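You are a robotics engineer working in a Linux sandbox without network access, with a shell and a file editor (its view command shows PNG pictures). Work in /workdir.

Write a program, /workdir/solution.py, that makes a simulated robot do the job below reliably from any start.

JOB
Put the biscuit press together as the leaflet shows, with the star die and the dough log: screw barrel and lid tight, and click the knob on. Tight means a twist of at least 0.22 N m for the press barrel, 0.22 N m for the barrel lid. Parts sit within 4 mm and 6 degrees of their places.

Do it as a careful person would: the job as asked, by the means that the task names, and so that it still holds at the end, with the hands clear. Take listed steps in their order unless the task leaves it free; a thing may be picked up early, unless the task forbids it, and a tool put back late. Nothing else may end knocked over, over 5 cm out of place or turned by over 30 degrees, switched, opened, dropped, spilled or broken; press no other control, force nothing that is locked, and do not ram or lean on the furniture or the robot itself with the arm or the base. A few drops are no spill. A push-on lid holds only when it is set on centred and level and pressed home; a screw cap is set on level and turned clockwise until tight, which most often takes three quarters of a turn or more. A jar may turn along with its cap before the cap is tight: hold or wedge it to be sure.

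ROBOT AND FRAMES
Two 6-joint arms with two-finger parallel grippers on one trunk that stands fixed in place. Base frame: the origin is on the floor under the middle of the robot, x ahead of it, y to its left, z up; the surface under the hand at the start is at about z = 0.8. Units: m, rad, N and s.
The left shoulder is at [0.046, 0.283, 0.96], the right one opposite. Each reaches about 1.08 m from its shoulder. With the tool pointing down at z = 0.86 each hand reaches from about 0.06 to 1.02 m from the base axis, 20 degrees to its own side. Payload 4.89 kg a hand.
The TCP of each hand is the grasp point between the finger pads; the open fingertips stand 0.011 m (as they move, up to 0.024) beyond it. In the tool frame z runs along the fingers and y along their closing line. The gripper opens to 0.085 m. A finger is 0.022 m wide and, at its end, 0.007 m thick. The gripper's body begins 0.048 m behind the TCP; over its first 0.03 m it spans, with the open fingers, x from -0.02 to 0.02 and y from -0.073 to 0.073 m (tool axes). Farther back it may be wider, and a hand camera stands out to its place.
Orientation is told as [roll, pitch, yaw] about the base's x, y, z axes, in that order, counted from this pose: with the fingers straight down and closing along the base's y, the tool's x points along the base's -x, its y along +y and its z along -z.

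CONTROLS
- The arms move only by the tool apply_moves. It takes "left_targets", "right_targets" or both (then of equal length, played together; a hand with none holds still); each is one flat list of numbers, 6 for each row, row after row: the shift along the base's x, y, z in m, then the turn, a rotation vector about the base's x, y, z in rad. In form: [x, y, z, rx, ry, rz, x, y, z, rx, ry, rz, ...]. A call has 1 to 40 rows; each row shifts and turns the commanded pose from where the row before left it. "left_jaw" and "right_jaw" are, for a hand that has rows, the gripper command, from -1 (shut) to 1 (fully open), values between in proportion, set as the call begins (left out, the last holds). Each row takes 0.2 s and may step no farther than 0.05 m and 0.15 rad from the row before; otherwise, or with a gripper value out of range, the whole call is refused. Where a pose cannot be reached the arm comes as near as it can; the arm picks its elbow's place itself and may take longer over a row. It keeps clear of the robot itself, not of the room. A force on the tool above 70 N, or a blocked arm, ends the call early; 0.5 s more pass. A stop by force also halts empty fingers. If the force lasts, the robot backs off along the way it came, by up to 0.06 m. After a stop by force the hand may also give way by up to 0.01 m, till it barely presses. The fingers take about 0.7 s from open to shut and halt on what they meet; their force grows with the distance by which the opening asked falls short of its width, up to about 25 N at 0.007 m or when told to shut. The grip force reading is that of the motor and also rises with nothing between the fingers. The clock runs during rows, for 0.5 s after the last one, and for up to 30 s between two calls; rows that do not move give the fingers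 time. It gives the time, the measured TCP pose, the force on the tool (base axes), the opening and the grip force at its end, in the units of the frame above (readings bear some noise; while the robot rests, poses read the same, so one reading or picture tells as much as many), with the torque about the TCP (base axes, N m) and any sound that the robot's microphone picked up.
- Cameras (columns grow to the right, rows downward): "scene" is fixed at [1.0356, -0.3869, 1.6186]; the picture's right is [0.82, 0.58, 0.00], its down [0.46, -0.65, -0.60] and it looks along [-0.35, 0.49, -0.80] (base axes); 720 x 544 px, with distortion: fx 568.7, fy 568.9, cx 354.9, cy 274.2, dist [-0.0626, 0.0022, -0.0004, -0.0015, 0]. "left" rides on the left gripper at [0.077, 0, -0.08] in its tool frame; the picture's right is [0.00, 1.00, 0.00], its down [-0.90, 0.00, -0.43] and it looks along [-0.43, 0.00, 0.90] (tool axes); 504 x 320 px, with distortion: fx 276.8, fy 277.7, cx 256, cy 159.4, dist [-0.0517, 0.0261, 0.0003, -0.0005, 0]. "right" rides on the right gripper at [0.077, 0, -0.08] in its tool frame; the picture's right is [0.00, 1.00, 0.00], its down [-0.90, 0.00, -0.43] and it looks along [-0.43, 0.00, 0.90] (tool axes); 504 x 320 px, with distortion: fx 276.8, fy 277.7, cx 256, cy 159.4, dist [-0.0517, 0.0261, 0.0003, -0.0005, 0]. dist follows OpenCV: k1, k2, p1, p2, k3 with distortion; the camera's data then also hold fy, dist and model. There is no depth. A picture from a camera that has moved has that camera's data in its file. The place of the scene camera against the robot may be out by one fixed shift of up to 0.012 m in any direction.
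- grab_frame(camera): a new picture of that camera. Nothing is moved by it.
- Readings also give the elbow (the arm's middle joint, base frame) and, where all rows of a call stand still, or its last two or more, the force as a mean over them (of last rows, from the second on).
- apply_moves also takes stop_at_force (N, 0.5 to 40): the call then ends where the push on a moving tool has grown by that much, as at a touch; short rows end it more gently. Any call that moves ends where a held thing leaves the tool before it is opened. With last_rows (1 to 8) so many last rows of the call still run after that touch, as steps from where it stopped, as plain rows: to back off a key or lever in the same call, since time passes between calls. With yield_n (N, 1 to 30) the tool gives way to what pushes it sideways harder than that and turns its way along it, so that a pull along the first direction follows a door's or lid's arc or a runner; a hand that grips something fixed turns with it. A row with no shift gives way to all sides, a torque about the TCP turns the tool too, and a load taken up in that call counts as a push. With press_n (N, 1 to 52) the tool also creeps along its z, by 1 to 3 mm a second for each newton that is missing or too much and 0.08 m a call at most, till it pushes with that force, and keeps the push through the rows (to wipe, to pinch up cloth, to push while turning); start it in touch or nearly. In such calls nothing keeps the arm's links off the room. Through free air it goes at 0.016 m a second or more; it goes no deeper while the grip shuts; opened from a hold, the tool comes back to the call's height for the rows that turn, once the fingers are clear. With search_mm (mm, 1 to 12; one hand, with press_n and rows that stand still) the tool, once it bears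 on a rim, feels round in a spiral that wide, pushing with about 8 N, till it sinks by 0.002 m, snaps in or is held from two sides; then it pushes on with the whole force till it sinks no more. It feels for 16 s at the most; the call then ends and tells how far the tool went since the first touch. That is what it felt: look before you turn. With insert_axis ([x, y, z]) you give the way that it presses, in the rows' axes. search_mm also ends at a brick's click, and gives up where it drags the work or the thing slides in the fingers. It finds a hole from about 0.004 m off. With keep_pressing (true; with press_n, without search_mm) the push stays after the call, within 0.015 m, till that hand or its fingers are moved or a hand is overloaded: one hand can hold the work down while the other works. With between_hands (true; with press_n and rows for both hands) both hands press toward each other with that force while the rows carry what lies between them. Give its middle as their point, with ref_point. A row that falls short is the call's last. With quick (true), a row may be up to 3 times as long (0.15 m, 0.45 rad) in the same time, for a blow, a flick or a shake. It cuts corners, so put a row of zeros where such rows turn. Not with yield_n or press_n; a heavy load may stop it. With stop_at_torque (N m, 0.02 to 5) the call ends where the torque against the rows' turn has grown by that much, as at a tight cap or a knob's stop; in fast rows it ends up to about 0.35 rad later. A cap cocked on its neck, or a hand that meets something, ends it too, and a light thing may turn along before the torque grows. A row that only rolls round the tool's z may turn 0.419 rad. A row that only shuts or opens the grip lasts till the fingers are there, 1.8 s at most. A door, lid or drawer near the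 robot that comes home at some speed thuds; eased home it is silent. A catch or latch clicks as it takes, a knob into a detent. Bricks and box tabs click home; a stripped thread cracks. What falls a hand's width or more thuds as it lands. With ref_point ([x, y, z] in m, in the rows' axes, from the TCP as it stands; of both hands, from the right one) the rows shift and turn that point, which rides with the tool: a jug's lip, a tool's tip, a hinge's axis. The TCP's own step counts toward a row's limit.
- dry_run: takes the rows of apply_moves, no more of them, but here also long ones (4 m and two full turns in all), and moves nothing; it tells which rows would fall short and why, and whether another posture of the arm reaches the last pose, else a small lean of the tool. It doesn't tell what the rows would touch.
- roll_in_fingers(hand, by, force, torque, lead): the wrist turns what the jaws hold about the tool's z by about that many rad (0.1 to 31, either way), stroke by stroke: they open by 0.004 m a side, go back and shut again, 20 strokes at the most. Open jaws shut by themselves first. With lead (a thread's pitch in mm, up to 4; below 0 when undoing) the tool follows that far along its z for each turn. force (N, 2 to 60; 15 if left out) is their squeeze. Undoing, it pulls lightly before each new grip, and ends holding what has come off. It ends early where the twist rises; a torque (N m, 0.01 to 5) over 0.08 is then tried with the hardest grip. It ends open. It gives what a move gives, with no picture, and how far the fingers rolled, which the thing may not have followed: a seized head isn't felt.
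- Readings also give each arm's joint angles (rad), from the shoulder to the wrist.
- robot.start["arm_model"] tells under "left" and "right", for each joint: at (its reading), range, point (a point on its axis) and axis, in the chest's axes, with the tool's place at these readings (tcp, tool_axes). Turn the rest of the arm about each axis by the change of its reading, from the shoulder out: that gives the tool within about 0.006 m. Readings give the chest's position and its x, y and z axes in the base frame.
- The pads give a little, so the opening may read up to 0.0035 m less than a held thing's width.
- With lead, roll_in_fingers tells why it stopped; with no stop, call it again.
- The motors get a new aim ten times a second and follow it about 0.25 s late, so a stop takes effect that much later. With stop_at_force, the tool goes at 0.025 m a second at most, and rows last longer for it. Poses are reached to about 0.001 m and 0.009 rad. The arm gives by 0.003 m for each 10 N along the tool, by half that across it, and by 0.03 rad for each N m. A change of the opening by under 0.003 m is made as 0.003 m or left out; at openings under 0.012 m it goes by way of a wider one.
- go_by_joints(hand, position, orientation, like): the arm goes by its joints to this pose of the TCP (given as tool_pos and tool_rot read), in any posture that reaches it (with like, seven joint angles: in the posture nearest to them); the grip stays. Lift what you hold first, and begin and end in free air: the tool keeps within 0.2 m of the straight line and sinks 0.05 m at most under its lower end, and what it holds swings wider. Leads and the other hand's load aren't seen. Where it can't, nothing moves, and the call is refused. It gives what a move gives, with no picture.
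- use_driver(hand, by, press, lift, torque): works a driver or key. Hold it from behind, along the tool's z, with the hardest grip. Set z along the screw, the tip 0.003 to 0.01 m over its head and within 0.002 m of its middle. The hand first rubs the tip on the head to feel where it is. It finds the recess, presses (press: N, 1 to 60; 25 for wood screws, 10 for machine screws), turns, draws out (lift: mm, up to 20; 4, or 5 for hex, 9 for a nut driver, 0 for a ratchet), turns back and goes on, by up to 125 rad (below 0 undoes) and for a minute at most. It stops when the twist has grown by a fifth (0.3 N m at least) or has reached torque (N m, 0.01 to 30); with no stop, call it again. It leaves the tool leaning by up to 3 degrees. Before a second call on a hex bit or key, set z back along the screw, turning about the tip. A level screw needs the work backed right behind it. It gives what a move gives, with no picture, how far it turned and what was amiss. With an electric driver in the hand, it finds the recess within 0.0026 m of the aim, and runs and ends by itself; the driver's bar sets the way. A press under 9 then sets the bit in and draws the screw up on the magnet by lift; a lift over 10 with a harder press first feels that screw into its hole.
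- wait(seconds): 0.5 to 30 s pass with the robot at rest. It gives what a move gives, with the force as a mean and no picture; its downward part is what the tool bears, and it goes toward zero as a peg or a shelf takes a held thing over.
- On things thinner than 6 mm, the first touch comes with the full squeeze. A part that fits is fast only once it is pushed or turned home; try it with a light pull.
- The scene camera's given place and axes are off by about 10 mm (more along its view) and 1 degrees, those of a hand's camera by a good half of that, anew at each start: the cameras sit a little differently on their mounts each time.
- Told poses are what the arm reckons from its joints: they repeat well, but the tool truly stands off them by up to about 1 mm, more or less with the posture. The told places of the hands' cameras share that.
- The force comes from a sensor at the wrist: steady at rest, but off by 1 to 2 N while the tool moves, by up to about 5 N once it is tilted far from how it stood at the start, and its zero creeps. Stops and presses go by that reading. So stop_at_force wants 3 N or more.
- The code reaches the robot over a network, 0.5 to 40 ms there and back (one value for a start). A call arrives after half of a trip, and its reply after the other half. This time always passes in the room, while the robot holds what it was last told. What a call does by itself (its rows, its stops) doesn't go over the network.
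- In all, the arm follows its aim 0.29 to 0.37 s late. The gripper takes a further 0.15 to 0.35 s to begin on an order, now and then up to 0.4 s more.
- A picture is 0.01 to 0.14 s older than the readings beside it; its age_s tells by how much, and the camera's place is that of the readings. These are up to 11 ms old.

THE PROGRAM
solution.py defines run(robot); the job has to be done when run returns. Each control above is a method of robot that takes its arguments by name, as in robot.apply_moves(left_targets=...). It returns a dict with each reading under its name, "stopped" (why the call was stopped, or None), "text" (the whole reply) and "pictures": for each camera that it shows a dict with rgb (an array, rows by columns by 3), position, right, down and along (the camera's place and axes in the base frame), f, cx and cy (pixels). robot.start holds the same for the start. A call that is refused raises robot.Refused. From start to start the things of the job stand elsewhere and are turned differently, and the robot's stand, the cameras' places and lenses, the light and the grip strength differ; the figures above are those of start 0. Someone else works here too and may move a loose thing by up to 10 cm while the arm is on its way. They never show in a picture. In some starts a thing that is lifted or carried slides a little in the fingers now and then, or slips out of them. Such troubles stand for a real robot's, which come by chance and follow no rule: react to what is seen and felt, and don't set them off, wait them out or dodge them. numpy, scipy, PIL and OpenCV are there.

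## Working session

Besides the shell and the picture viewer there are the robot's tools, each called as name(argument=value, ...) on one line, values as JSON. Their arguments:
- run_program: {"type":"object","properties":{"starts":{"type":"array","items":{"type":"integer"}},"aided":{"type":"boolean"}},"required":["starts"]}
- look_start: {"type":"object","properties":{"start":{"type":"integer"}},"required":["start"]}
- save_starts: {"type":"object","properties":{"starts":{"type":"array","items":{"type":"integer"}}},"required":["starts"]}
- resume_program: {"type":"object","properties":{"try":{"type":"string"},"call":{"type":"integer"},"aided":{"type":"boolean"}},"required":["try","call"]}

Start 0 reads:
time: 0.0
left_tool_pos: [0.6075, 0.2311, 1.1422]
left_tool_rot: [-0.002, -0.002, 0.0]
left_ft_force: [0.0, 0.0, 0.0]
left_wrist_torque: [0.0, 0.0, 0.0]
left_finger_gap: 0.0852
left_gripper_force: 0.0
left_joint angles: [0.098, 0.168, 0.0, 1.389, 1.56, 1.569, 0.099]
left_elbow: [0.1301, 0.4059, 1.3789]
right_tool_pos: [0.6133, -0.1937, 1.0665]
right_tool_rot: [0.0, 0.0, 0.0]
right_ft_force: [0.0, 0.0, 0.0]
right_wrist_torque: [0.0, 0.0, 0.0]
right_finger_gap: 0.0852
right_gripper_force: 0.1
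right_joint angles: [0.162, 0.229, 0.0, 1.51, 1.738, 1.571, 0.162]
right_elbow: [0.1539, -0.3981, 1.374]
chest position: [-0.0001, -0.0001, 0.9598]
chest axes: [[1.0, -0.0002, 0.0], [0.0002, 1.0, 0.0], [0.0, 0.0, 1.0]]
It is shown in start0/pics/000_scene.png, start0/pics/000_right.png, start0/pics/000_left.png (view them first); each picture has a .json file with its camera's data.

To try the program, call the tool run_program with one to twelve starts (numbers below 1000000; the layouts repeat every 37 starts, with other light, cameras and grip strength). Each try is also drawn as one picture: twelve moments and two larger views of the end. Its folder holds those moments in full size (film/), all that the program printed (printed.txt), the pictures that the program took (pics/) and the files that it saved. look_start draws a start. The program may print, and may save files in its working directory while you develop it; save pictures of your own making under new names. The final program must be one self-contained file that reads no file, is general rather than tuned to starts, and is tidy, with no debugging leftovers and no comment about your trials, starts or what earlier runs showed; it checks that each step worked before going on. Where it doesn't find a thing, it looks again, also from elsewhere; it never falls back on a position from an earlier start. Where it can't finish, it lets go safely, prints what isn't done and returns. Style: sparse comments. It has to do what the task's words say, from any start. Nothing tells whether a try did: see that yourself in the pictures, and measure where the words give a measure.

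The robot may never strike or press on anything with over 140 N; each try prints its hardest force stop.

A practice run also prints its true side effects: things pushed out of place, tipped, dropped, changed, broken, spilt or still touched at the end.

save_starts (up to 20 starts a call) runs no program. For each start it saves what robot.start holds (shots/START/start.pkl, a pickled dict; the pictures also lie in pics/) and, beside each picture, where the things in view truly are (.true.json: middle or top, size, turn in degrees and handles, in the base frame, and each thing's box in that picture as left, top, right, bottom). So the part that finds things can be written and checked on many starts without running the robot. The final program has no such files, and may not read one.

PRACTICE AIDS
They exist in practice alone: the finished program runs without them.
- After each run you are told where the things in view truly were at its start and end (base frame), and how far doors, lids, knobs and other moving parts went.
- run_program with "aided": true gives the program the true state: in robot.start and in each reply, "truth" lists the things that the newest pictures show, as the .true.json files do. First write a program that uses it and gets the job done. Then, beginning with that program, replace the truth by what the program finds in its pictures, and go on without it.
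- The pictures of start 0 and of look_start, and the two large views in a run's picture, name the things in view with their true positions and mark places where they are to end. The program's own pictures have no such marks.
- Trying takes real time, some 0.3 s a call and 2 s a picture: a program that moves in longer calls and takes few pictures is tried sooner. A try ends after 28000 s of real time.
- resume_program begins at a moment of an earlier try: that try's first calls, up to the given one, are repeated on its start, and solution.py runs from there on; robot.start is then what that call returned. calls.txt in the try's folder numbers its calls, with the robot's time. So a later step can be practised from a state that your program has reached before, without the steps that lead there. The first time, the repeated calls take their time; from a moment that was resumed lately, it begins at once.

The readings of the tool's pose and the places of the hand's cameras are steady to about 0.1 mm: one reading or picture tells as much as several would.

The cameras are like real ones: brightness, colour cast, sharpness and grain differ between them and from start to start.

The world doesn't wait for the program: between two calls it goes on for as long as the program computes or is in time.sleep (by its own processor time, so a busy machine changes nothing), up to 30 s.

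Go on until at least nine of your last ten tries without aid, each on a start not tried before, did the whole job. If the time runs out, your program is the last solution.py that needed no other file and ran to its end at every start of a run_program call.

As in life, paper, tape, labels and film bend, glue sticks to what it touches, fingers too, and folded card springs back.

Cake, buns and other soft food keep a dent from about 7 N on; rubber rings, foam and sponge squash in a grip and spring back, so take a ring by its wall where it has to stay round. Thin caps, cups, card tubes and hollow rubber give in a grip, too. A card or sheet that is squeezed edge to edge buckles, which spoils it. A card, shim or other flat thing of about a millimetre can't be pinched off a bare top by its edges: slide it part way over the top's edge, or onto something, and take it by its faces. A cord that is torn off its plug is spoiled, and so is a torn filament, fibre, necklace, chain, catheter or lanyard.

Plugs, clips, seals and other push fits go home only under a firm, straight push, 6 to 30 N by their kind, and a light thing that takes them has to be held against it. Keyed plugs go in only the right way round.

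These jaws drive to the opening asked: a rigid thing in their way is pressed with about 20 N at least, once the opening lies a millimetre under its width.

```bash
cd /workdir; ls -laR . | head -50; cat start0/pics/*.json; nproc; free -g; python3 -c "import cv2, numpy, scipy; print(cv2.__version__, numpy.__version__, scipy.__version__)"; pip list 2>/dev/null
```

```text
.:
total 16
drwxr-xr-x  4 agent agent 4096 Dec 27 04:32 .
drwxr-xr-x 22 root  root  4096 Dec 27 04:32 ..
drwxr-xr-x  2 agent agent 4096 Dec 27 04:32 pics
drwxr-xr-x  3 agent agent 4096 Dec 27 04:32 start0

./pics:
total 8
drwxr-xr-x 2 agent agent 4096 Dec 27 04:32 .
drwxr-xr-x 4 agent agent 4096 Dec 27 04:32 ..

./start0:
total 12
drwxr-xr-x 3 agent agent 4096 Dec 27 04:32 .
drwxr-xr-x 4 agent agent 4096 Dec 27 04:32 ..
drwxr-xr-x 2 agent agent 4096 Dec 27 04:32 pics

./start0/pics:
total 1064
drwxr-xr-x 2 agent agent   4096 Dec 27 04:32 .
drwxr-xr-x 3 agent agent   4096 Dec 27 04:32 ..
-rw-r--r-- 1 agent agent    274 Jan  1  1970 000_left.json
-rw-r--r-- 1 agent agent 249957 Jan  1  1970 000_left.png
-rw-r--r-- 1 agent agent    274 Jan  1  1970 000_right.json
-rw-r--r-- 1 agent agent 204390 Jan  1  1970 000_right.png
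-rw-r--r-- 1 agent agent    278 Jan  1  1970 000_scene.json
-rw-r--r-- 1 agent agent 609289 Jan  1  1970 000_scene.png
{"position": [0.5309, 0.2315, 1.2218], "right": [0.0002, 1.0, -0.0011], "down": [0.9023, 0.0002, 0.4312], "along": [0.4312, -0.001, -0.9023], "f": 276.8, "cx": 256.0, "cy": 159.4, "fy": 277.7, "dist": [-0.0517, 0.0261, 0.0003, -0.0005, 0], "model": "radial", "age_s": 0.106}{"position": [0.5358, -0.1931, 1.1449], "right": [0.0012, 1.0, 0.0003], "down": [0.903, -0.0012, 0.4296], "along": [0.4296, -0.0002, -0.903], "f": 276.8, "cx": 256.0, "cy": 159.4, "fy": 277.7, "dist": [-0.0517, 0.0261, 0.0003, -0.0005, 0], "model": "radial", "age_s": 0.113}{"position": [1.0356, -0.3869, 1.6186], "right": [0.8173, 0.5762, 0.0], "down": [0.4593, -0.6515, -0.6038], "along": [-0.3479, 0.4935, -0.7971], "f": 568.7, "cx": 354.9, "cy": 274.2, "fy": 568.9, "dist": [-0.0626, 0.0022, -0.0004, -0.0015, 0], "model": "radial", "age_s": 0.119}2
               total        used        free      shared  buff/cache   available
Mem:               3           0           3           0           0           3
Swap:              0           0           0
4.12.0 2.3.5 1.16.1
```

View /workdir/start0/pics/000_scene.png

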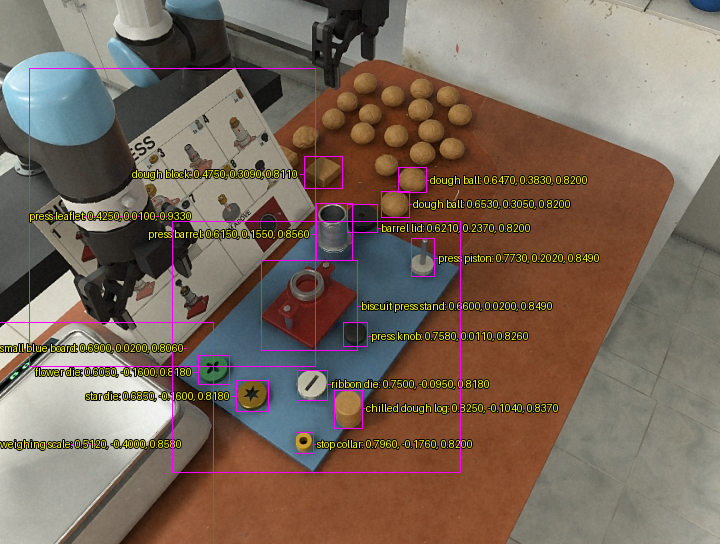

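View /workdir/start0/pics/000_right.png

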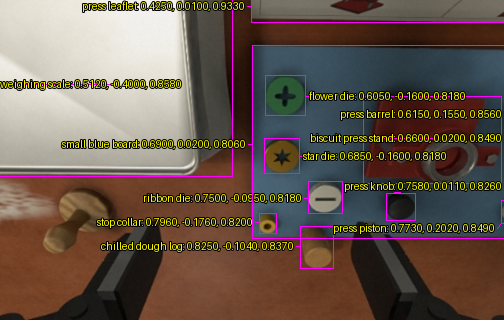

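View /workdir/start0/pics/000_left.png

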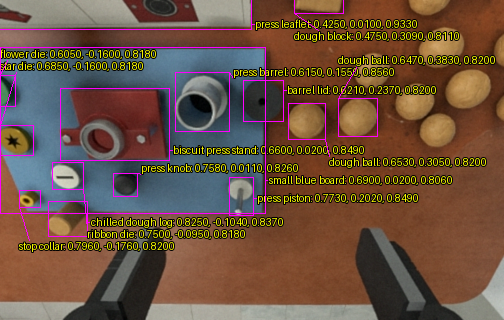

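save_starts(starts=[0,1,2,3,4,5,6,7,8,9,10,11,12,13,14,15,16,17,18,19])

```text
shots/0: start.pkl, pics/000_scene.true.json, pics/000_right.true.json, pics/000_left.true.json
shots/1: start.pkl, pics/000_scene.true.json, pics/000_right.true.json, pics/000_left.true.json
shots/2: start.pkl, pics/000_scene.true.json, pics/000_right.true.json, pics/000_left.true.json
shots/3: start.pkl, pics/000_scene.true.json, pics/000_right.true.json, pics/000_left.true.json
shots/4: start.pkl, pics/000_scene.true.json, pics/000_right.true.json, pics/000_left.true.json
shots/5: start.pkl, pics/000_scene.true.json, pics/000_right.true.json, pics/000_left.true.json
shots/6: start.pkl, pics/000_scene.true.json, pics/000_right.true.json, pics/000_left.true.json
shots/7: start.pkl, pics/000_scene.true.json, pics/000_right.true.json, pics/000_left.true.json
shots/8: start.pkl, pics/000_scene.true.json, pics/000_right.true.json, pics/000_left.true.json
shots/9: start.pkl, pics/000_scene.true.json, pics/000_right.true.json, pics/000_left.true.json
shots/10: start.pkl, pics/000_scene.true.json, pics/000_right.true.json, pics/000_left.true.json
shots/11: start.pkl, pics/000_scene.true.json, pics/000_right.true.json, pics/000_left.true.json
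shots/12: start.pkl, pics/000_scene.true.json, pics/000_right.true.json, pics/000_left.true.json
shots/13: start.pkl, pics/000_scene.true.json, pics/000_right.true.json, pics/000_left.true.json
shots/14: start.pkl, pics/000_scene.true.json, pics/000_right.true.json, pics/000_left.true.json
shots/15: start.pkl, pics/000_scene.true.json, pics/000_right.true.json, pics/000_left.true.json
shots/16: start.pkl, pics/000_scene.true.json, pics/000_right.true.json, pics/000_left.true.json
shots/17: start.pkl, pics/000_scene.true.json, pics/000_right.true.json, pics/000_left.true.json
shots/18: start.pkl, pics/000_scene.true.json, pics/000_right.true.json, pics/000_left.true.json
shots/19: start.pkl, pics/000_scene.true.json, pics/000_right.true.json, pics/000_left.true.json
```

look_start(start=1)

```text
time: 0.0
left_tool_pos: [0.6427, 0.3289, 1.1097]
left_tool_rot: [-0.002, 0.0, -0.001]
left_ft_force: [0.0, 0.0, 0.0]
left_wrist_torque: [0.0, 0.0, 0.0]
left_finger_gap: 0.0853
left_gripper_force: 0.1
left_joint angles: [-0.075, 0.197, 0.0, 1.438, 1.635, 1.569, -0.075]
left_elbow: [0.143, 0.419, 1.377]
right_tool_pos: [0.5146, -0.2218, 1.1688]
right_tool_rot: [0.0, 0.0, 0.0]
right_ft_force: [0.0, 0.0, 0.0]
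right_wrist_torque: [0.0, 0.0, 0.0]
right_finger_gap: 0.0853
right_gripper_force: 0.0
right_joint angles: [0.138, -0.031, 0.0, 1.536, 1.504, 1.571, 0.138]
right_elbow: [0.0462, -0.415, 1.3849]
chest position: [0.0001, 0.0001, 0.9601]
chest axes: [[1.0, -0.0002, 0.0], [0.0002, 1.0, 0.0], [0.0, 0.0, 1.0]]
pictures: runs/002_start1/pics/000_scene.png, runs/002_start1/pics/000_right.png, runs/002_start1/pics/000_left.png
```

save_starts(starts=[20,21,22,23,24,25,26,27,28,29,30,31,32,33,34,35,36])

```text
shots/20: start.pkl, pics/000_scene.true.json, pics/000_right.true.json, pics/000_left.true.json
shots/21: start.pkl, pics/000_scene.true.json, pics/000_right.true.json, pics/000_left.true.json
shots/22: start.pkl, pics/000_scene.true.json, pics/000_right.true.json, pics/000_left.true.json
shots/23: start.pkl, pics/000_scene.true.json, pics/000_right.true.json, pics/000_left.true.json
shots/24: start.pkl, pics/000_scene.true.json, pics/000_right.true.json, pics/000_left.true.json
start 25: the simulator could not run this start; take another
shots/26: start.pkl, pics/000_scene.true.json, pics/000_right.true.json, pics/000_left.true.json
shots/27: start.pkl, pics/000_scene.true.json, pics/000_right.true.json, pics/000_left.true.json
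shots/28: start.pkl, pics/000_scene.true.json, pics/000_right.true.json, pics/000_left.true.json
shots/29: start.pkl, pics/000_scene.true.json, pics/000_right.true.json, pics/000_left.true.json
start 30: the simulator could not run this start; take another
shots/31: start.pkl, pics/000_scene.true.json, pics/000_right.true.json, pics/000_left.true.json
shots/32: start.pkl, pics/000_scene.true.json, pics/000_right.true.json, pics/000_left.true.json
shots/33: start.pkl, pics/000_scene.true.json, pics/000_right.true.json, pics/000_left.true.json
shots/34: start.pkl, pics/000_scene.true.json, pics/000_right.true.json, pics/000_left.true.json
shots/35: start.pkl, pics/000_scene.true.json, pics/000_right.true.json, pics/000_left.true.json
shots/36: start.pkl, pics/000_scene.true.json, pics/000_right.true.json, pics/000_left.true.json
```

```bash
cd /workdir; ls shots/0 shots/0/pics; cat shots/0/pics/000_scene.true.json; python3 -c "
import pickle
d=pickle.load(open('shots/0/start.pkl','rb'))
for k,v in d.items():
    if k=='pictures':
        for c,p in v.items(): print(c,{a:(b if a!='rgb' else b.shape) for a,b in p.items()})
    else: print(k,v)
"
```

```text
shots/0:
pics
start.pkl

shots/0/pics:
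000_left.json
000_left.png
000_left.true.json
000_right.json
000_right.png
000_right.true.json
000_scene.json
000_scene.png
000_scene.true.json
{"time_s": 0.0, "things": [{"name": "biscuit press stand", "centre": [0.66, 0.02, 0.849], "size": [0.13, 0.11, 0.075], "yaw": 90.0, "tilt": 0, "foot_top_z": [0.812, 0.887], "box": [261, 260, 357, 350]}, {"name": "star die", "centre": [0.685, -0.16, 0.818], "size": [0.046, 0.046, 0.012], "yaw": 90.0, "tilt": 0, "foot_top_z": [0.812, 0.824], "box": [236, 380, 268, 411]}, {"name": "chilled dough log", "centre": [0.825, -0.104, 0.837], "size": [0.039, 0.039, 0.05], "yaw": -128.0, "tilt": 0, "foot_top_z": [0.812, 0.862], "box": [334, 390, 362, 428]}, {"name": "press piston", "centre": [0.773, 0.202, 0.849], "size": [0.041, 0.041, 0.075], "yaw": -105.0, "tilt": 0, "foot_top_z": [0.812, 0.887], "box": [411, 238, 434, 276]}, {"name": "stop collar", "centre": [0.796, -0.176, 0.82], "size": [0.024, 0.023, 0.016], "yaw": 1.0, "tilt": 0, "foot_top_z": [0.812, 0.828], "box": [295, 432, 313, 453]}, {"name": "press barrel", "centre": [0.615, 0.155, 0.856], "size": [0.064, 0.064, 0.088], "yaw": 90.0, "tilt": 0, "foot_top_z": [0.812, 0.9], "box": [316, 203, 352, 260]}, {"name": "barrel lid", "centre": [0.621, 0.237, 0.82], "size": [0.058, 0.058, 0.017], "yaw": -97.0, "tilt": 0, "foot_top_z": [0.812, 0.829], "box": [347, 204, 377, 232]}, {"name": "press knob", "centre": [0.758, 0.011, 0.826], "size": [0.038, 0.038, 0.029], "yaw": 26.0, "tilt": 0, "foot_top_z": [0.812, 0.841], "box": [343, 322, 367, 346]}, {"name": "flower die", "centre": [0.605, -0.16, 0.818], "size": [0.046, 0.046, 0.012], "yaw": 90.0, "tilt": 0, "foot_top_z": [0.812, 0.824], "box": [198, 355, 229, 384]}, {"name": "ribbon die", "centre": [0.75, -0.095, 0.818], "size": [0.046, 0.046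, 0.012], "yaw": 90.0, "tilt": 0, "foot_top_z": [0.812, 0.824], "box": [297, 370, 327, 400]}, {"name": "weighing scale", "centre": [0.512, -0.4, 0.858], "size": [0.355, 0.33, 0.116], "yaw": -90.0, "tilt": 0, "foot_top_z": [0.8, 0.916], "box": [-22, 322, 213, 562]}, {"name": "press leaflet", "centre": [0.425, 0.01, 0.933], "size": [0.42, 0.193, 0.265], "yaw": 90.0, "tilt": 0, "foot_top_z": [0.8, 1.065], "box": [29, 68, 315, 366]}, {"name": "dough ball", "centre": [0.653, 0.305, 0.82], "corners": [[0.674, 0.321, 0.815], [0.641, 0.33, 0.82], [0.628, 0.294, 0.82], [0.664, 0.28, 0.82]], "top_z": 0.84, "box": [381, 191, 409, 217]}, {"name": "small blue board", "centre": [0.69, 0.02, 0.806], "size": [0.44, 0.28, 0.012], "yaw": 90.0, "tilt": 0, "foot_top_z": [0.8, 0.812], "box": [172, 221, 460, 472]}, {"name": "dough ball", "centre": [0.647, 0.383, 0.82], "corners": [[0.675, 0.379, 0.816], [0.65, 0.41, 0.816], [0.618, 0.38, 0.821], [0.649, 0.355, 0.821]], "top_z": 0.841, "box": [398, 167, 426, 192]}, {"name": "dough block", "centre": [0.475, 0.309, 0.811], "corners": [[0.502, 0.337, 0.802], [0.451, 0.341, 0.803], [0.448, 0.283, 0.803], [0.498, 0.279, 0.802]], "top_z": 0.822, "box": [304, 156, 342, 188]}]}stopped None
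text time: 0.0
left_tool_pos: [0.6075, 0.2311, 1.1422]
left_tool_rot: [-0.002, -0.002, 0.0]
left_ft_force: [0.0, 0.0, 0.0]
left_wrist_torque: [0.0, 0.0, 0.0]
left_finger_gap: 0.0852
left_gripper_force: 0.0
left_joint angles: [0.098, 0.168, 0.0, 1.389, 1.56, 1.569, 0.099]
left_elbow: [0.1301, 0.4059, 1.3789]
right_tool_pos: [0.6133, -0.1937, 1.0665]
right_tool_rot: [0.0, 0.0, 0.0]
right_ft_force: [0.0, 0.0, 0.0]
right_wrist_torque: [0.0, 0.0, 0.0]
right_finger_gap: 0.0852
right_gripper_force: 0.1
right_joint angles: [0.162, 0.229, 0.0, 1.51, 1.738, 1.571, 0.162]
right_elbow: [0.1539, -0.3981, 1.374]
chest position: [-0.0001, -0.0001, 0.9598]
chest axes: [[1.0, -0.0002, 0.0], [0.0002, 1.0, 0.0], [0.0, 0.0, 1.0]]
time 0.0
left_tool_pos [0.6075, 0.2311, 1.1422]
left_tool_rot [-0.002, -0.002, 0.0]
left_ft_force [0.0, 0.0, 0.0]
left_wrist_torque [0.0, 0.0, 0.0]
left_finger_gap 0.0852
left_gripper_force 0.0
left_joint angles [0.098, 0.168, 0.0, 1.389, 1.56, 1.569, 0.099]
left_elbow [0.1301, 0.4059, 1.3789]
right_tool_pos [0.6133, -0.1937, 1.0665]
right_tool_rot [0.0, 0.0, 0.0]
right_ft_force [0.0, 0.0, 0.0]
right_wrist_torque [0.0, 0.0, 0.0]
right_finger_gap 0.0852
right_gripper_force 0.1
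right_joint angles [0.162, 0.229, 0.0, 1.51, 1.738, 1.571, 0.162]
right_elbow [0.1539, -0.3981, 1.374]
chest position [-0.0001, -0.0001, 0.9598]
chest axes [[1.0, -0.0002, 0.0], [0.0002, 1.0, 0.0], [0.0, 0.0, 1.0]]
scene {'position': array([ 1.0356, -0.3869,  1.6186]), 'right': array([0.8173, 0.5762, 0.    ]), 'down': array([ 0.4593, -0.6515, -0.6038]), 'along': array([-0.3479,  0.4935, -0.7971]), 'f': 568.7, 'cx': 354.9, 'cy': 274.2, 'fy': 568.9, 'dist': array([-0.0626,  0.0022, -0.0004, -0.0015,  0.    ]), 'model': 'radial', 'age_s': 0.119, 'rgb': (544, 720, 3)}
right {'position': array([ 0.5358, -0.1931,  1.1449]), 'right': array([1.2e-03, 1.0e+00, 3.0e-04]), 'down': array([ 0.903 , -0.0012,  0.4296]), 'along': array([ 4.296e-01, -2.000e-04, -9.030e-01]), 'f': 276.8, 'cx': 256.0, 'cy': 159.4, 'fy': 277.7, 'dist': array([-0.0517,  0.0261,  0.0003, -0.0005,  0.    ]), 'model': 'radial', 'age_s': 0.113, 'rgb': (320, 504, 3)}
left {'position': array([0.5309, 0.2315, 1.2218]), 'right': array([ 2.0e-04,  1.0e+00, -1.1e-03]), 'down': array([9.023e-01, 2.000e-04, 4.312e-01]), 'along': array([ 0.4312, -0.001 , -0.9023]), 'f': 276.8, 'cx': 256.0, 'cy': 159.4, 'fy': 277.7, 'dist': array([-0.0517,  0.0261,  0.0003, -0.0005,  0.    ]), 'model': 'radial', 'age_s': 0.106, 'rgb': (320, 504, 3)}
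arm_model {'left': {'at': [0.09791, 0.16825, 0.0, 1.39015, 1.55963, 1.56957, 0.09896], 'range': [[-2.96706, 2.96706], [-1.65806, 1.95477], [0.0, 0.0], [0.03491, 2.86234], [-1.15192, 4.76475], [-2.96706, 2.96706], [-3.05433, 3.05433]], 'point': [[0.06, 0.42, 0.0], [0.0465, 0.2827, 0.0], [0.0465, 0.2827, 0.0], [0.1301, 0.4061, 0.419], [0.5202, 0.3677, 0.4239], [0.5078, 0.2413, 0.4239], [0.6074, 0.2314, 0.324]], 'axis': [[0.0, 0.0, -1.0], [0.0978, 0.9952, 0.0], [0.0, 0.0, 0.0], [0.0978, 0.9952, 0.0], [-0.0978, -0.9952, 0.0], [0.9952, -0.0978, 0.0013], [-0.0012, 0.0013, 1.0]], 'slides': [False, False, False, False, False, False, False], 'tcp': [0.6076, 0.2312, 0.182], 'tool_axes': [[-1.0, -0.001, -0.0012], [-0.001, 1.0, -0.0013], [0.0012, -0.0013, -1.0]]}, 'right': {'at': [0.16214, 0.22846, 0.0, 1.50988, 1.73765, 1.57062, 0.16214], 'range': [[-2.96706, 2.96706], [-1.65806, 1.95477], [0.0, 0.0], [0.03491, 2.86234], [-1.15192, 4.76475], [-2.96706, 2.96706], [-3.05433, 3.05433]], 'point': [[0.06, -0.42, 0.0], [0.0377, -0.2838, 0.0], [0.0377, -0.2838, 0.0], [0.1538, -0.3976, 0.414], [0.5353, -0.3352, 0.3486], [0.5148, -0.2098, 0.3486], [0.6134, -0.1937, 0.2486]], 'axis': [[0.0, 0.0, 1.0], [-0.1615, 0.9869, 0.0], [0.0, 0.0, 0.0], [-0.1615, 0.9869, 0.0], [0.1615, -0.9869, 0.0], [-0.9869, -0.1615, 0.0006], [-0.0006, 0.0, -1.0]], 'slides': [False, False, False, False, False, False, False], 'tcp': [0.6133, -0.1937, 0.1065], 'tool_axes': [[-1.0, -0.0001, 0.0006], [-0.0001, 1.0, 0.0], [-0.0006, 0.0, -1.0]]}}
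```

View /workdir/runs/002_start1/pics/000_scene.png

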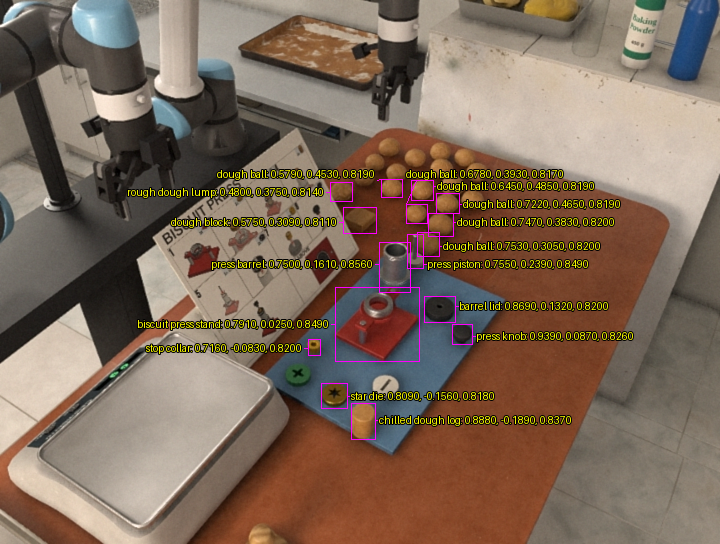

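```bash
cd /workdir; mkdir -p dev view; cat > dev/tab.py <<'E'
import json,glob,os,pickle,numpy as np
names=["small blue board","biscuit press stand","press barrel","star die","flower die","ribbon die","chilled dough log","press piston","stop collar","barrel lid","press knob","press leaflet"]
for s in range(37):
    if not os.path.exists(f'shots/{s}/start.pkl'): continue
    T={}
    for c in ['scene','left','right']:
        for t in json.load(open(f'shots/{s}/pics/000_{c}.true.json'))['things']: T[t['name']]=t
    d=pickle.load(open(f'shots/{s}/start.pkl','rb'))
    print(s, 'L',d['left_tool_pos'],'R',d['right_tool_pos'],'cam',d['pictures']['scene']['position'])
    print('   ',' | '.join((n.split()[-1] if 'die' not in n else n.split()[0])+' %.3f %.3f %.3f y%d'%(*T[n]['centre'],T[n].get('yaw',0)) if n in T else n+' -' for n in names))
    print('    others',set(T)-set(names))
E
python3 dev/tab.py
python3 - <<'E'
from PIL import Image
import os
ss=[s for s in range(37) if os.path.exists(f'/workdir/shots/{s}/start.pkl')]
for k in range(0,len(ss),9):
    M=Image.new('RGB',(720*3,544*3))
    for i,s in enumerate(ss[k:k+9]):
        M.paste(Image.open(f'/workdir/shots/{s}/pics/000_scene.png'),(720*(i%3),544*(i//3)))
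    M.save(f'/workdir/view/m{k//9}.jpg',quality=90)
E
```

```text
0 L [0.6075, 0.2311, 1.1422] R [0.6133, -0.1937, 1.0665] cam [ 1.0356 -0.3869  1.6186]
    board 0.690 0.020 0.806 y90 | stand 0.660 0.020 0.849 y90 | barrel 0.615 0.155 0.856 y90 | star 0.685 -0.160 0.818 y90 | flower 0.605 -0.160 0.818 y90 | ribbon 0.750 -0.095 0.818 y90 | log 0.825 -0.104 0.837 y-128 | piston 0.773 0.202 0.849 y-105 | collar 0.796 -0.176 0.820 y1 | lid 0.621 0.237 0.820 y-97 | knob 0.758 0.011 0.826 y26 | leaflet 0.425 0.010 0.933 y90
    others {'weighing scale', 'dough ball', 'dough block'}
1 L [0.6427, 0.3289, 1.1097] R [0.5146, -0.2218, 1.1688] cam [ 1.2502 -0.7779  1.7888]
    small blue board - | stand 0.791 0.025 0.849 y88 | barrel 0.750 0.161 0.856 y88 | star 0.809 -0.156 0.818 y88 | flower die - | ribbon die - | log 0.888 -0.189 0.837 y-119 | piston 0.755 0.239 0.849 y131 | collar 0.716 -0.083 0.820 y87 | lid 0.869 0.132 0.820 y88 | knob 0.939 0.087 0.826 y84 | press leaflet -
    others {'dough ball', 'dough block', 'rough dough lump'}
2 L [0.4809, 0.2877, 1.1575] R [0.5421, -0.1409, 1.0894] cam [ 1.1138 -0.6859  1.8063]
    small blue board - | stand 0.710 0.120 0.849 y90 | barrel 0.647 0.274 0.842 y-50 | star 0.794 -0.106 0.816 y-107 | flower 0.655 -0.060 0.818 y90 | ribbon die - | log 0.875 -0.078 0.837 y71 | piston 0.740 0.305 0.849 y90 | collar 0.869 -0.003 0.820 y149 | lid 0.823 0.320 0.820 y65 | knob 0.854 0.199 0.826 y4 | leaflet 0.475 0.110 0.933 y90
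    others {'weighing scale', 'dough block', 'scale power key', 'scale tare key', 'rough dough lump'}
3 L [0.6665, 0.3317, 1.0993] R [0.5365, -0.162, 1.1629] cam [1.2474 0.7102 1.4513]
    small blue board - | stand 0.760 0.070 0.849 y90 | barrel 0.782 0.213 0.842 y46 | star 0.920 -0.096 0.818 y-120 | flower die - | ribbon die - | log 0.784 -0.116 0.837 y135 | piston 0.835 0.315 0.842 y78 | collar 0.915 0.014 0.820 y-180 | lid 0.873 0.192 0.820 y93 | knob 0.943 0.312 0.814 y-114 | press leaflet -
    others {'dough ball', 'dough block'}
4 L [0.5335, 0.1718, 1.1306] R [0.5098, -0.2331, 1.1661] cam [1.1801 0.4859 1.5133]
    small blue board - | stand 0.684 -0.023 0.849 y-152 | barrel 0.604 0.154 0.842 y-12 | star 0.833 -0.049 0.817 y9 | flower 0.605 -0.210 0.818 y90 | ribbon die - | log 0.745 -0.212 0.837 y12 | piston 0.736 0.108 0.849 y61 | collar 0.685 -0.200 0.820 y148 | lid 0.765 0.229 0.808 y-77 | knob 0.856 0.073 0.814 y-56 | leaflet 0.427 -0.043 0.933 y92
    others {'dough block', 'dough ball', 'weighing scale'}
5 L [0.5375, 0.1591, 1.0909] R [0.4916, -0.269, 1.0953] cam [ 1.0555 -0.4126  1.65  ]
    small blue board - | stand 0.660 -0.080 0.849 y90 | barrel 0.666 0.120 0.842 y-37 | star 0.709 -0.275 0.818 y-75 | flower 0.605 -0.260 0.818 y90 | ribbon die - | log 0.645 -0.190 0.837 y90 | piston 0.746 0.181 0.837 y-162 | collar 0.813 -0.130 0.820 y-148 | lid 0.735 0.030 0.820 y90 | knob 0.838 0.169 0.814 y-98 | leaflet 0.433 -0.093 0.933 y92
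    others {'dough block', 'dough ball', 'weighing scale'}
6 L [0.651, 0.3991, 1.0685] R [0.5425, -0.1412, 1.0899] cam [1.369  0.6377 1.9042]
    small blue board - | stand 0.760 0.070 0.849 y90 | barrel 0.677 0.252 0.842 y96 | star 0.789 -0.121 0.818 y33 | flower die - | ribbon die - | log 0.678 -0.039 0.837 y-64 | piston 0.783 0.314 0.842 y-8 | collar 0.766 -0.024 0.820 y-66 | lid 0.865 0.126 0.820 y-21 | knob 0.967 -0.031 0.814 y139 | leaflet 0.525 0.060 0.933 y90
    others {'dough ball', 'dough block'}
7 L [0.531, 0.1798, 1.1571] R [0.5334, -0.2835, 1.1251] cam [ 1.2375 -0.6091  1.3776]
    small blue board - | stand 0.645 -0.037 0.849 y106 | barrel 0.580 0.111 0.842 y3 | star 0.715 -0.269 0.818 y-145 | flower 0.605 -0.260 0.818 y90 | ribbon die - | log 0.771 -0.135 0.837 y92 | piston 0.768 0.164 0.842 y-12 | collar 0.808 -0.295 0.820 y90 | lid 0.777 0.020 0.820 y157 | knob 0.864 -0.104 0.814 y58 | leaflet 0.433 -0.093 0.933 y92
    others {'weighing scale', 'dough block', 'dough ball'}
8 L [0.5383, 0.1577, 1.1672] R [0.6253, -0.3164, 1.0644] cam [1.143  0.4929 1.5089]
    board 0.745 -0.077 0.806 y91 | stand 0.715 -0.078 0.849 y91 | barrel 0.630 0.104 0.842 y-71 | star 0.830 -0.293 0.818 y95 | flower 0.664 -0.259 0.818 y91 | ribbon 0.808 -0.191 0.818 y91 | log 0.624 -0.101 0.837 y97 | piston 0.735 0.204 0.813 y175 | collar 0.850 -0.140 0.820 y-7 | lid 0.735 0.063 0.820 y31 | knob 0.904 0.157 0.814 y117 | leaflet 0.475 -0.090 0.933 y90
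    others {'weighing scale', 'dough block', 'dough ball'}
9 L [0.5499, 0.2704, 1.1401] R [0.5994, -0.1786, 1.0923] cam [0.966  0.7017 1.4737]
    small blue board - | stand 0.710 0.070 0.849 y90 | barrel 0.649 0.193 0.842 y-78 | star 0.876 -0.112 0.818 y64 | flower 0.655 -0.110 0.818 y90 | ribbon 0.800 -0.045 0.818 y90 | log 0.630 -0.039 0.837 y7 | piston 0.635 0.282 0.849 y5 | collar 0.878 -0.035 0.820 y7 | lid 0.782 0.224 0.820 y-166 | knob 0.879 0.146 0.826 y157 | leaflet 0.475 0.060 0.933 y89
    others {'weighing scale', 'dough block', 'scale tare key', 'dough ball'}
10 L [0.5071, 0.2385, 1.1461] R [0.5112, -0.2299, 1.0887] cam [1.1142 0.4333 1.6841]
    small blue board - | stand 0.697 0.057 0.849 y1 | barrel 0.671 0.310 0.835 y86 | star 0.825 0.030 0.818 y-179 | flower 0.655 -0.110 0.818 y90 | ribbon die - | log 0.622 -0.044 0.837 y-72 | piston 0.803 0.345 0.837 y-6 | collar 0.823 -0.144 0.820 y-158 | lid 0.810 0.128 0.820 y178 | knob 0.891 0.151 0.814 y-15 | leaflet 0.475 0.060 0.933 y90
    others {'weighing scale', 'dough block', 'scale power key', 'scale tare key', 'rough dough lump'}
11 L [0.6318, 0.3336, 1.0952] R [0.6287, -0.207, 1.1092] cam [1.2214 0.5253 1.4887]
    small blue board - | stand 0.690 0.018 0.849 y-80 | barrel 0.613 0.176 0.842 y75 | star 0.685 -0.160 0.818 y90 | flower 0.605 -0.160 0.818 y90 | ribbon die - | log 0.818 -0.143 0.837 y-107 | piston 0.711 0.270 0.837 y-159 | collar 0.566 -0.047 0.820 y-18 | lid 0.694 0.139 0.820 y-78 | knob 0.852 -0.022 0.814 y-145 | press leaflet -
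    others {'dough ball', 'dough block', 'white thread'}
12 L [0.476, 0.2958, 1.1607] R [0.5332, -0.1739, 1.1699] cam [1.0528 0.7081 1.5217]
    small blue board - | stand 0.783 0.114 0.849 y7 | barrel 0.724 0.330 0.836 y1 | star 0.916 -0.084 0.818 y-11 | flower 0.705 -0.060 0.818 y90 | ribbon die - | log 0.821 -0.064 0.837 y170 | piston 0.865 0.375 0.837 y100 | collar 0.694 0.014 0.820 y45 | lid 0.835 0.230 0.820 y90 | knob 0.948 0.315 0.814 y175 | leaflet 0.525 0.110 0.933 y90
    others {'weighing scale', 'dough block', 'scale power key', 'scale tare key', 'rough dough lump'}
13 L [0.6129, 0.3179, 1.1627] R [0.5374, -0.1594, 1.1297] cam [ 1.2663 -0.2892  1.6051]
    small blue board - | stand 0.710 0.120 0.849 y90 | barrel 0.737 0.242 0.842 y-65 | star 0.789 -0.110 0.814 y78 | flower 0.655 -0.060 0.818 y90 | ribbon die - | log 0.808 0.077 0.837 y37 | piston 0.660 0.335 0.849 y-23 | collar 0.878 -0.001 0.820 y-125 | lid 0.821 0.266 0.820 y-102 | knob 0.871 0.383 0.814 y-85 | leaflet 0.475 0.110 0.933 y90
    others {'weighing scale', 'dough ball', 'scale power key', 'dough block', 'scale tare key'}
14 L [0.5668, 0.2435, 1.1147] R [0.6177, -0.1828, 1.1067] cam [ 1.132  -0.4554  1.4927]
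    small blue board - | stand 0.760 0.020 0.849 y90 | barrel 0.881 0.234 0.839 y46 | star 0.816 -0.167 0.818 y-36 | flower 0.705 -0.160 0.818 y90 | ribbon die - | log 0.745 -0.090 0.837 y90 | piston 0.731 0.193 0.849 y66 | collar 0.632 -0.015 0.811 y-92 | lid 0.835 0.130 0.820 y90 | knob 0.953 0.193 0.814 y170 | leaflet 0.525 0.010 0.933 y90
    others {'dough block', 'dough ball', 'rough dough lump', 'weighing scale'}
15 L [0.5272, 0.1895, 1.0801] R [0.5149, -0.221, 1.0701] cam [ 1.1795 -0.7626  1.7956]
    small blue board - | stand 0.710 -0.030 0.849 y90 | barrel 0.665 0.105 0.856 y90 | star 0.842 -0.261 0.814 y77 | flower 0.655 -0.210 0.818 y90 | ribbon die - | log 0.828 -0.043 0.837 y-146 | piston 0.618 0.174 0.849 y-77 | collar 0.705 -0.153 0.820 y-168 | lid 0.785 0.080 0.820 y90 | knob 0.830 0.150 0.826 y90 | leaflet 0.475 -0.040 0.933 y90
    others {'dough block', 'dough ball', 'rough dough lump', 'weighing scale'}
16 L [0.5674, 0.1866, 1.1213] R [0.472, -0.3024, 1.1504] cam [1.0391 0.5827 1.55  ]
    small blue board - | stand 0.835 -0.046 0.849 y-178 | barrel 0.706 0.145 0.842 y-135 | star 0.695 -0.099 0.818 y-74 | flower die - | ribbon die - | log 0.807 -0.226 0.837 y-171 | piston 0.821 0.188 0.849 y-147 | collar 0.877 -0.236 0.820 y155 | lid 0.832 0.101 0.820 y-176 | knob 0.923 0.086 0.826 y66 | leaflet 0.525 -0.040 0.933 y90
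    others {'dough block', 'dough ball', 'weighing scale', 'scale tare key', 'rough dough lump'}
17 L [0.5586, 0.2367, 1.1605] R [0.5629, -0.2857, 1.1594] cam [ 1.1428 -0.4231  1.6143]
    small blue board - | stand 0.660 0.020 0.849 y90 | barrel 0.611 0.144 0.842 y176 | star 0.790 -0.205 0.816 y-131 | flower 0.605 -0.160 0.818 y90 | ribbon die - | log 0.674 -0.093 0.837 y-5 | piston 0.742 0.284 0.837 y0 | collar 0.809 -0.078 0.820 y-38 | lid 0.768 0.192 0.820 y81 | knob 0.808 0.032 0.826 y-114 | leaflet 0.425 0.010 0.933 y90
    others {'weighing scale', 'dough ball', 'scale tare key', 'dough block'}
18 L [0.5748, 0.1923, 1.0708] R [0.6439, -0.2811, 1.0801] cam [ 1.0861 -0.4292  1.5984]
    small blue board - | stand 0.679 -0.031 0.849 y8 | barrel 0.641 0.137 0.842 y141 | star 0.727 -0.257 0.815 y-59 | flower 0.605 -0.210 0.818 y90 | ribbon 0.750 -0.145 0.818 y90 | log 0.821 -0.114 0.837 y-40 | piston 0.755 0.231 0.837 y90 | collar 0.808 -0.183 0.820 y118 | lid 0.772 0.134 0.820 y75 | knob 0.814 0.033 0.826 y-135 | press leaflet -
    others {'dough ball', 'dough block', 'weighing scale'}
19 L [0.6021, 0.2071, 1.112] R [0.527, -0.1896, 1.1467] cam [0.9825 0.6164 1.5224]
    board 0.690 0.020 0.806 y90 | stand 0.642 0.051 0.849 y101 | barrel 0.597 0.211 0.841 y120 | star 0.612 -0.066 0.818 y-76 | flower 0.605 -0.160 0.818 y90 | ribbon die - | log 0.827 0.005 0.837 y-147 | piston 0.685 0.232 0.849 y102 | collar 0.753 -0.190 0.820 y-17 | lid 0.762 0.113 0.820 y11 | knob 0.856 -0.072 0.814 y-97 | leaflet 0.425 0.010 0.933 y90
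    others {'dough ball', 'dough block', 'weighing scale'}
20 L [0.5623, 0.2922, 1.1179] R [0.6531, -0.2821, 1.068] cam [ 1.0747 -0.5469  1.4721]
    small blue board - | stand 0.610 0.020 0.849 y90 | barrel 0.565 0.155 0.856 y90 | star 0.629 -0.140 0.818 y140 | flower 0.555 -0.160 0.818 y90 | ribbon 0.700 -0.095 0.818 y90 | log 0.778 0.001 0.837 y-152 | piston 0.520 0.232 0.849 y95 | collar 0.543 -0.084 0.820 y68 | lid 0.710 0.190 0.820 y9 | knob 0.804 0.062 0.814 y8 | press leaflet -
    others {'dough ball', 'dough block', 'wooden biscuit press', 'weighing scale'}
21 L [0.5434, 0.1355, 1.1324] R [0.6367, -0.3016, 1.1224] cam [1.1929 0.6095 1.3935]
    small blue board - | stand 0.760 -0.030 0.849 y90 | barrel 0.745 0.112 0.842 y-40 | star 0.785 -0.210 0.818 y90 | flower 0.705 -0.210 0.818 y90 | ribbon die - | log 0.925 -0.150 0.837 y99 | piston 0.866 0.254 0.837 y-79 | collar 0.856 -0.249 0.820 y-87 | lid 0.838 0.168 0.820 y163 | knob 0.940 0.195 0.816 y161 | leaflet 0.525 -0.040 0.933 y90
    others {'weighing scale', 'dough block', 'rough dough lump', 'dough ball'}
22 L [0.5092, 0.2334, 1.105] R [0.5792, -0.2203, 1.0936] cam [1.2179 0.7387 1.8931]
    small blue board - | stand 0.760 0.020 0.849 y90 | barrel 0.872 0.215 0.841 y73 | star 0.785 -0.160 0.818 y90 | flower 0.705 -0.160 0.818 y90 | ribbon die - | log 0.764 -0.090 0.837 y177 | piston 0.695 0.264 0.842 y98 | collar 0.908 -0.212 0.814 y174 | lid 0.857 0.301 0.808 y-152 | knob 0.972 0.198 0.814 y55 | leaflet 0.525 0.010 0.933 y90
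    others {'dough block', 'dough ball', 'weighing scale', 'scale tare key', 'rough dough lump'}
23 L [0.5837, 0.1818, 1.112] R [0.5966, -0.2465, 1.1311] cam [1.1078 0.3831 1.6333]
    small blue board - | stand 0.726 0.001 0.849 y178 | barrel 0.729 0.140 0.842 y130 | star 0.770 -0.215 0.818 y-125 | flower 0.655 -0.210 0.818 y90 | ribbon die - | log 0.700 -0.109 0.837 y121 | piston 0.628 0.182 0.849 y-77 | collar 0.848 -0.273 0.811 y3 | lid 0.793 0.247 0.808 y-23 | knob 0.876 0.019 0.826 y30 | leaflet 0.474 -0.042 0.933 y90
    others {'dough block', 'dough ball', 'weighing scale'}
24 L [0.6244, 0.306, 1.0975] R [0.6532, -0.2821, 1.098] cam [1.0515 0.5293 1.6375]
    board 0.690 0.120 0.806 y90 | stand 0.660 0.120 0.849 y90 | barrel 0.570 0.338 0.840 y172 | star 0.685 -0.060 0.818 y90 | flower die - | ribbon die - | log 0.765 0.073 0.837 y143 | piston 0.715 0.408 0.813 y2 | collar 0.683 -0.004 0.820 y151 | lid 0.777 0.154 0.820 y168 | knob 0.807 0.378 0.814 y-166 | leaflet 0.433 0.113 0.933 y88
    others {'weighing scale', 'dough ball', 'wooden biscuit press', 'dough block'}
26 L [0.5354, 0.1633, 1.0841] R [0.5954, -0.3174, 1.1665] cam [1.1636 0.3203 1.6303]
    small blue board - | stand 0.710 -0.030 0.849 y90 | barrel 0.665 0.105 0.856 y90 | star 0.735 -0.210 0.818 y90 | flower die - | ribbon die - | log 0.864 -0.042 0.837 y-96 | piston 0.740 0.178 0.849 y147 | collar 0.789 -0.208 0.820 y23 | lid 0.825 0.079 0.820 y15 | knob 0.909 -0.108 0.814 y91 | leaflet 0.463 -0.047 0.933 y90
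    others {'dough block', 'dough ball', 'rough dough lump', 'weighing scale'}
27 L [0.6259, 0.3076, 1.1255] R [0.5325, -0.175, 1.1481] cam [ 1.3075 -0.5003  1.454 ]
    small blue board - | stand 0.760 -0.030 0.849 y90 | barrel 0.677 0.133 0.841 y147 | star 0.785 -0.210 0.818 y90 | flower die - | ribbon die - | log 0.854 -0.061 0.837 y-65 | piston 0.829 0.231 0.837 y8 | collar 0.928 -0.066 0.820 y-49 | lid 0.801 0.139 0.820 y59 | knob 0.899 0.247 0.814 y-61 | leaflet 0.525 -0.040 0.933 y90
    others {'dough ball', 'dough block'}
28 L [0.6191, 0.322, 1.0961] R [0.6529, -0.2821, 1.0954] cam [ 1.0478 -0.4336  1.4754]
    small blue board - | stand 0.610 0.020 0.849 y90 | barrel 0.552 0.170 0.842 y51 | star 0.770 -0.192 0.818 y-91 | flower 0.555 -0.160 0.818 y90 | ribbon die - | log 0.595 -0.090 0.837 y90 | piston 0.712 0.291 0.837 y168 | collar 0.485 -0.111 0.811 y-89 | lid 0.659 0.178 0.820 y172 | knob 0.809 0.136 0.814 y-102 | press leaflet -
    others {'dough ball', 'wooden biscuit press', 'weighing scale', 'white thread'}
29 L [0.4987, 0.254, 1.1657] R [0.5378, -0.1566, 1.1651] cam [ 1.342  -0.4437  1.9039]
    small blue board - | stand 0.710 0.120 0.849 y90 | barrel 0.807 0.410 0.830 y154 | star 0.780 -0.087 0.818 y147 | flower 0.655 -0.060 0.818 y90 | ribbon die - | log 0.851 -0.060 0.837 y-111 | piston 0.633 0.365 0.842 y-29 | collar 0.794 0.085 0.820 y-92 | lid 0.808 0.257 0.820 y-74 | knob 0.892 0.246 0.814 y41 | leaflet 0.475 0.110 0.933 y90
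    others {'weighing scale', 'dough block', 'scale power key', 'scale tare key', 'rough dough lump'}
31 L [0.522, 0.2046, 1.1363] R [0.4896, -0.2716, 1.1367] cam [1.2909 0.4419 1.3994]
    small blue board - | stand 0.710 -0.080 0.849 y90 | barrel 0.656 0.123 0.842 y-22 | star 0.735 -0.260 0.818 y90 | flower 0.655 -0.260 0.818 y90 | ribbon die - | log 0.826 -0.341 0.819 y-179 | piston 0.815 0.194 0.837 y142 | collar 0.814 -0.115 0.820 y-134 | lid 0.767 0.116 0.820 y-174 | knob 0.868 0.086 0.826 y0 | leaflet 0.475 -0.090 0.933 y90
    others {'dough block', 'dough ball', 'rough dough lump'}
32 L [0.6178, 0.1622, 1.0845] R [0.5801, -0.2831, 1.0634] cam [1.2899 0.4702 1.3957]
    small blue board - | stand 0.660 -0.080 0.849 y90 | barrel 0.621 0.083 0.842 y-73 | star 0.685 -0.260 0.818 y90 | flower 0.605 -0.260 0.818 y90 | ribbon 0.750 -0.195 0.818 y90 | log 0.869 -0.210 0.820 y-90 | piston 0.762 0.089 0.849 y-125 | collar 0.826 -0.104 0.820 y60 | lid 0.751 0.194 0.808 y-16 | knob 0.784 -0.049 0.826 y-149 | leaflet 0.436 -0.094 0.933 y91
    others {'dough ball', 'dough block', 'weighing scale'}
33 L [0.5265, 0.192, 1.1389] R [0.5235, -0.2008, 1.1722] cam [ 1.2661 -0.5201  1.3951]
    small blue board - | stand 0.667 0.018 0.849 y89 | barrel 0.624 0.154 0.856 y89 | star 0.688 -0.162 0.818 y89 | flower 0.608 -0.161 0.818 y89 | ribbon die - | log 0.812 -0.020 0.837 y154 | piston 0.594 0.235 0.849 y174 | collar 0.827 -0.114 0.820 y2 | lid 0.718 0.210 0.820 y124 | knob 0.852 0.047 0.814 y-62 | leaflet 0.437 0.006 0.933 y89
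    others {'dough block', 'dough ball', 'weighing scale'}
34 L [0.5181, 0.2147, 1.1567] R [0.6281, -0.2123, 1.09] cam [ 1.362  -0.4428  1.389 ]
    small blue board - | stand 0.810 0.020 0.849 y90 | barrel 0.765 0.155 0.856 y90 | star 0.956 -0.024 0.818 y42 | flower 0.755 -0.160 0.818 y90 | ribbon 0.900 -0.095 0.818 y90 | log 0.844 -0.179 0.837 y169 | piston 0.907 0.302 0.837 y-54 | collar 0.840 -0.084 0.820 y49 | lid 0.923 0.213 0.820 y-69 | knob 0.967 0.063 0.826 y44 | leaflet 0.575 0.004 0.933 y90
    others {'weighing scale', 'dough block', 'scale tare key', 'rough dough lump'}
35 L [0.5255, 0.1967, 1.1174] R [0.5242, -0.1975, 1.1654] cam [1.1829 0.5931 1.4341]
    small blue board - | stand 0.710 0.020 0.849 y90 | barrel 0.658 0.176 0.842 y-81 | star 0.793 -0.205 0.816 y22 | flower 0.655 -0.160 0.818 y90 | ribbon die - | log 0.718 -0.112 0.837 y82 | piston 0.757 0.229 0.849 y-29 | collar 0.851 -0.111 0.820 y2 | lid 0.785 0.130 0.820 y90 | knob 0.928 0.010 0.814 y-174 | leaflet 0.478 0.004 0.933 y90
    others {'dough block', 'dough ball', 'rough dough lump', 'weighing scale'}
36 L [0.5344, 0.1695, 1.1186] R [0.5089, -0.3492, 1.0792] cam [ 0.9863 -0.7695  1.3971]
    small blue board - | stand 0.710 -0.080 0.849 y90 | barrel 0.699 0.042 0.842 y13 | star 0.817 -0.108 0.818 y-162 | flower 0.655 -0.260 0.818 y90 | ribbon die - | log 0.811 -0.280 0.837 y-81 | piston 0.764 0.124 0.849 y47 | collar 0.615 -0.141 0.820 y-20 | lid 0.817 0.011 0.820 y167 | knob 0.913 -0.039 0.814 y51 | leaflet 0.475 -0.090 0.933 y90
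    others {'weighing scale', 'dough block', 'scale power key', 'scale tare key', 'rough dough lump'}
```

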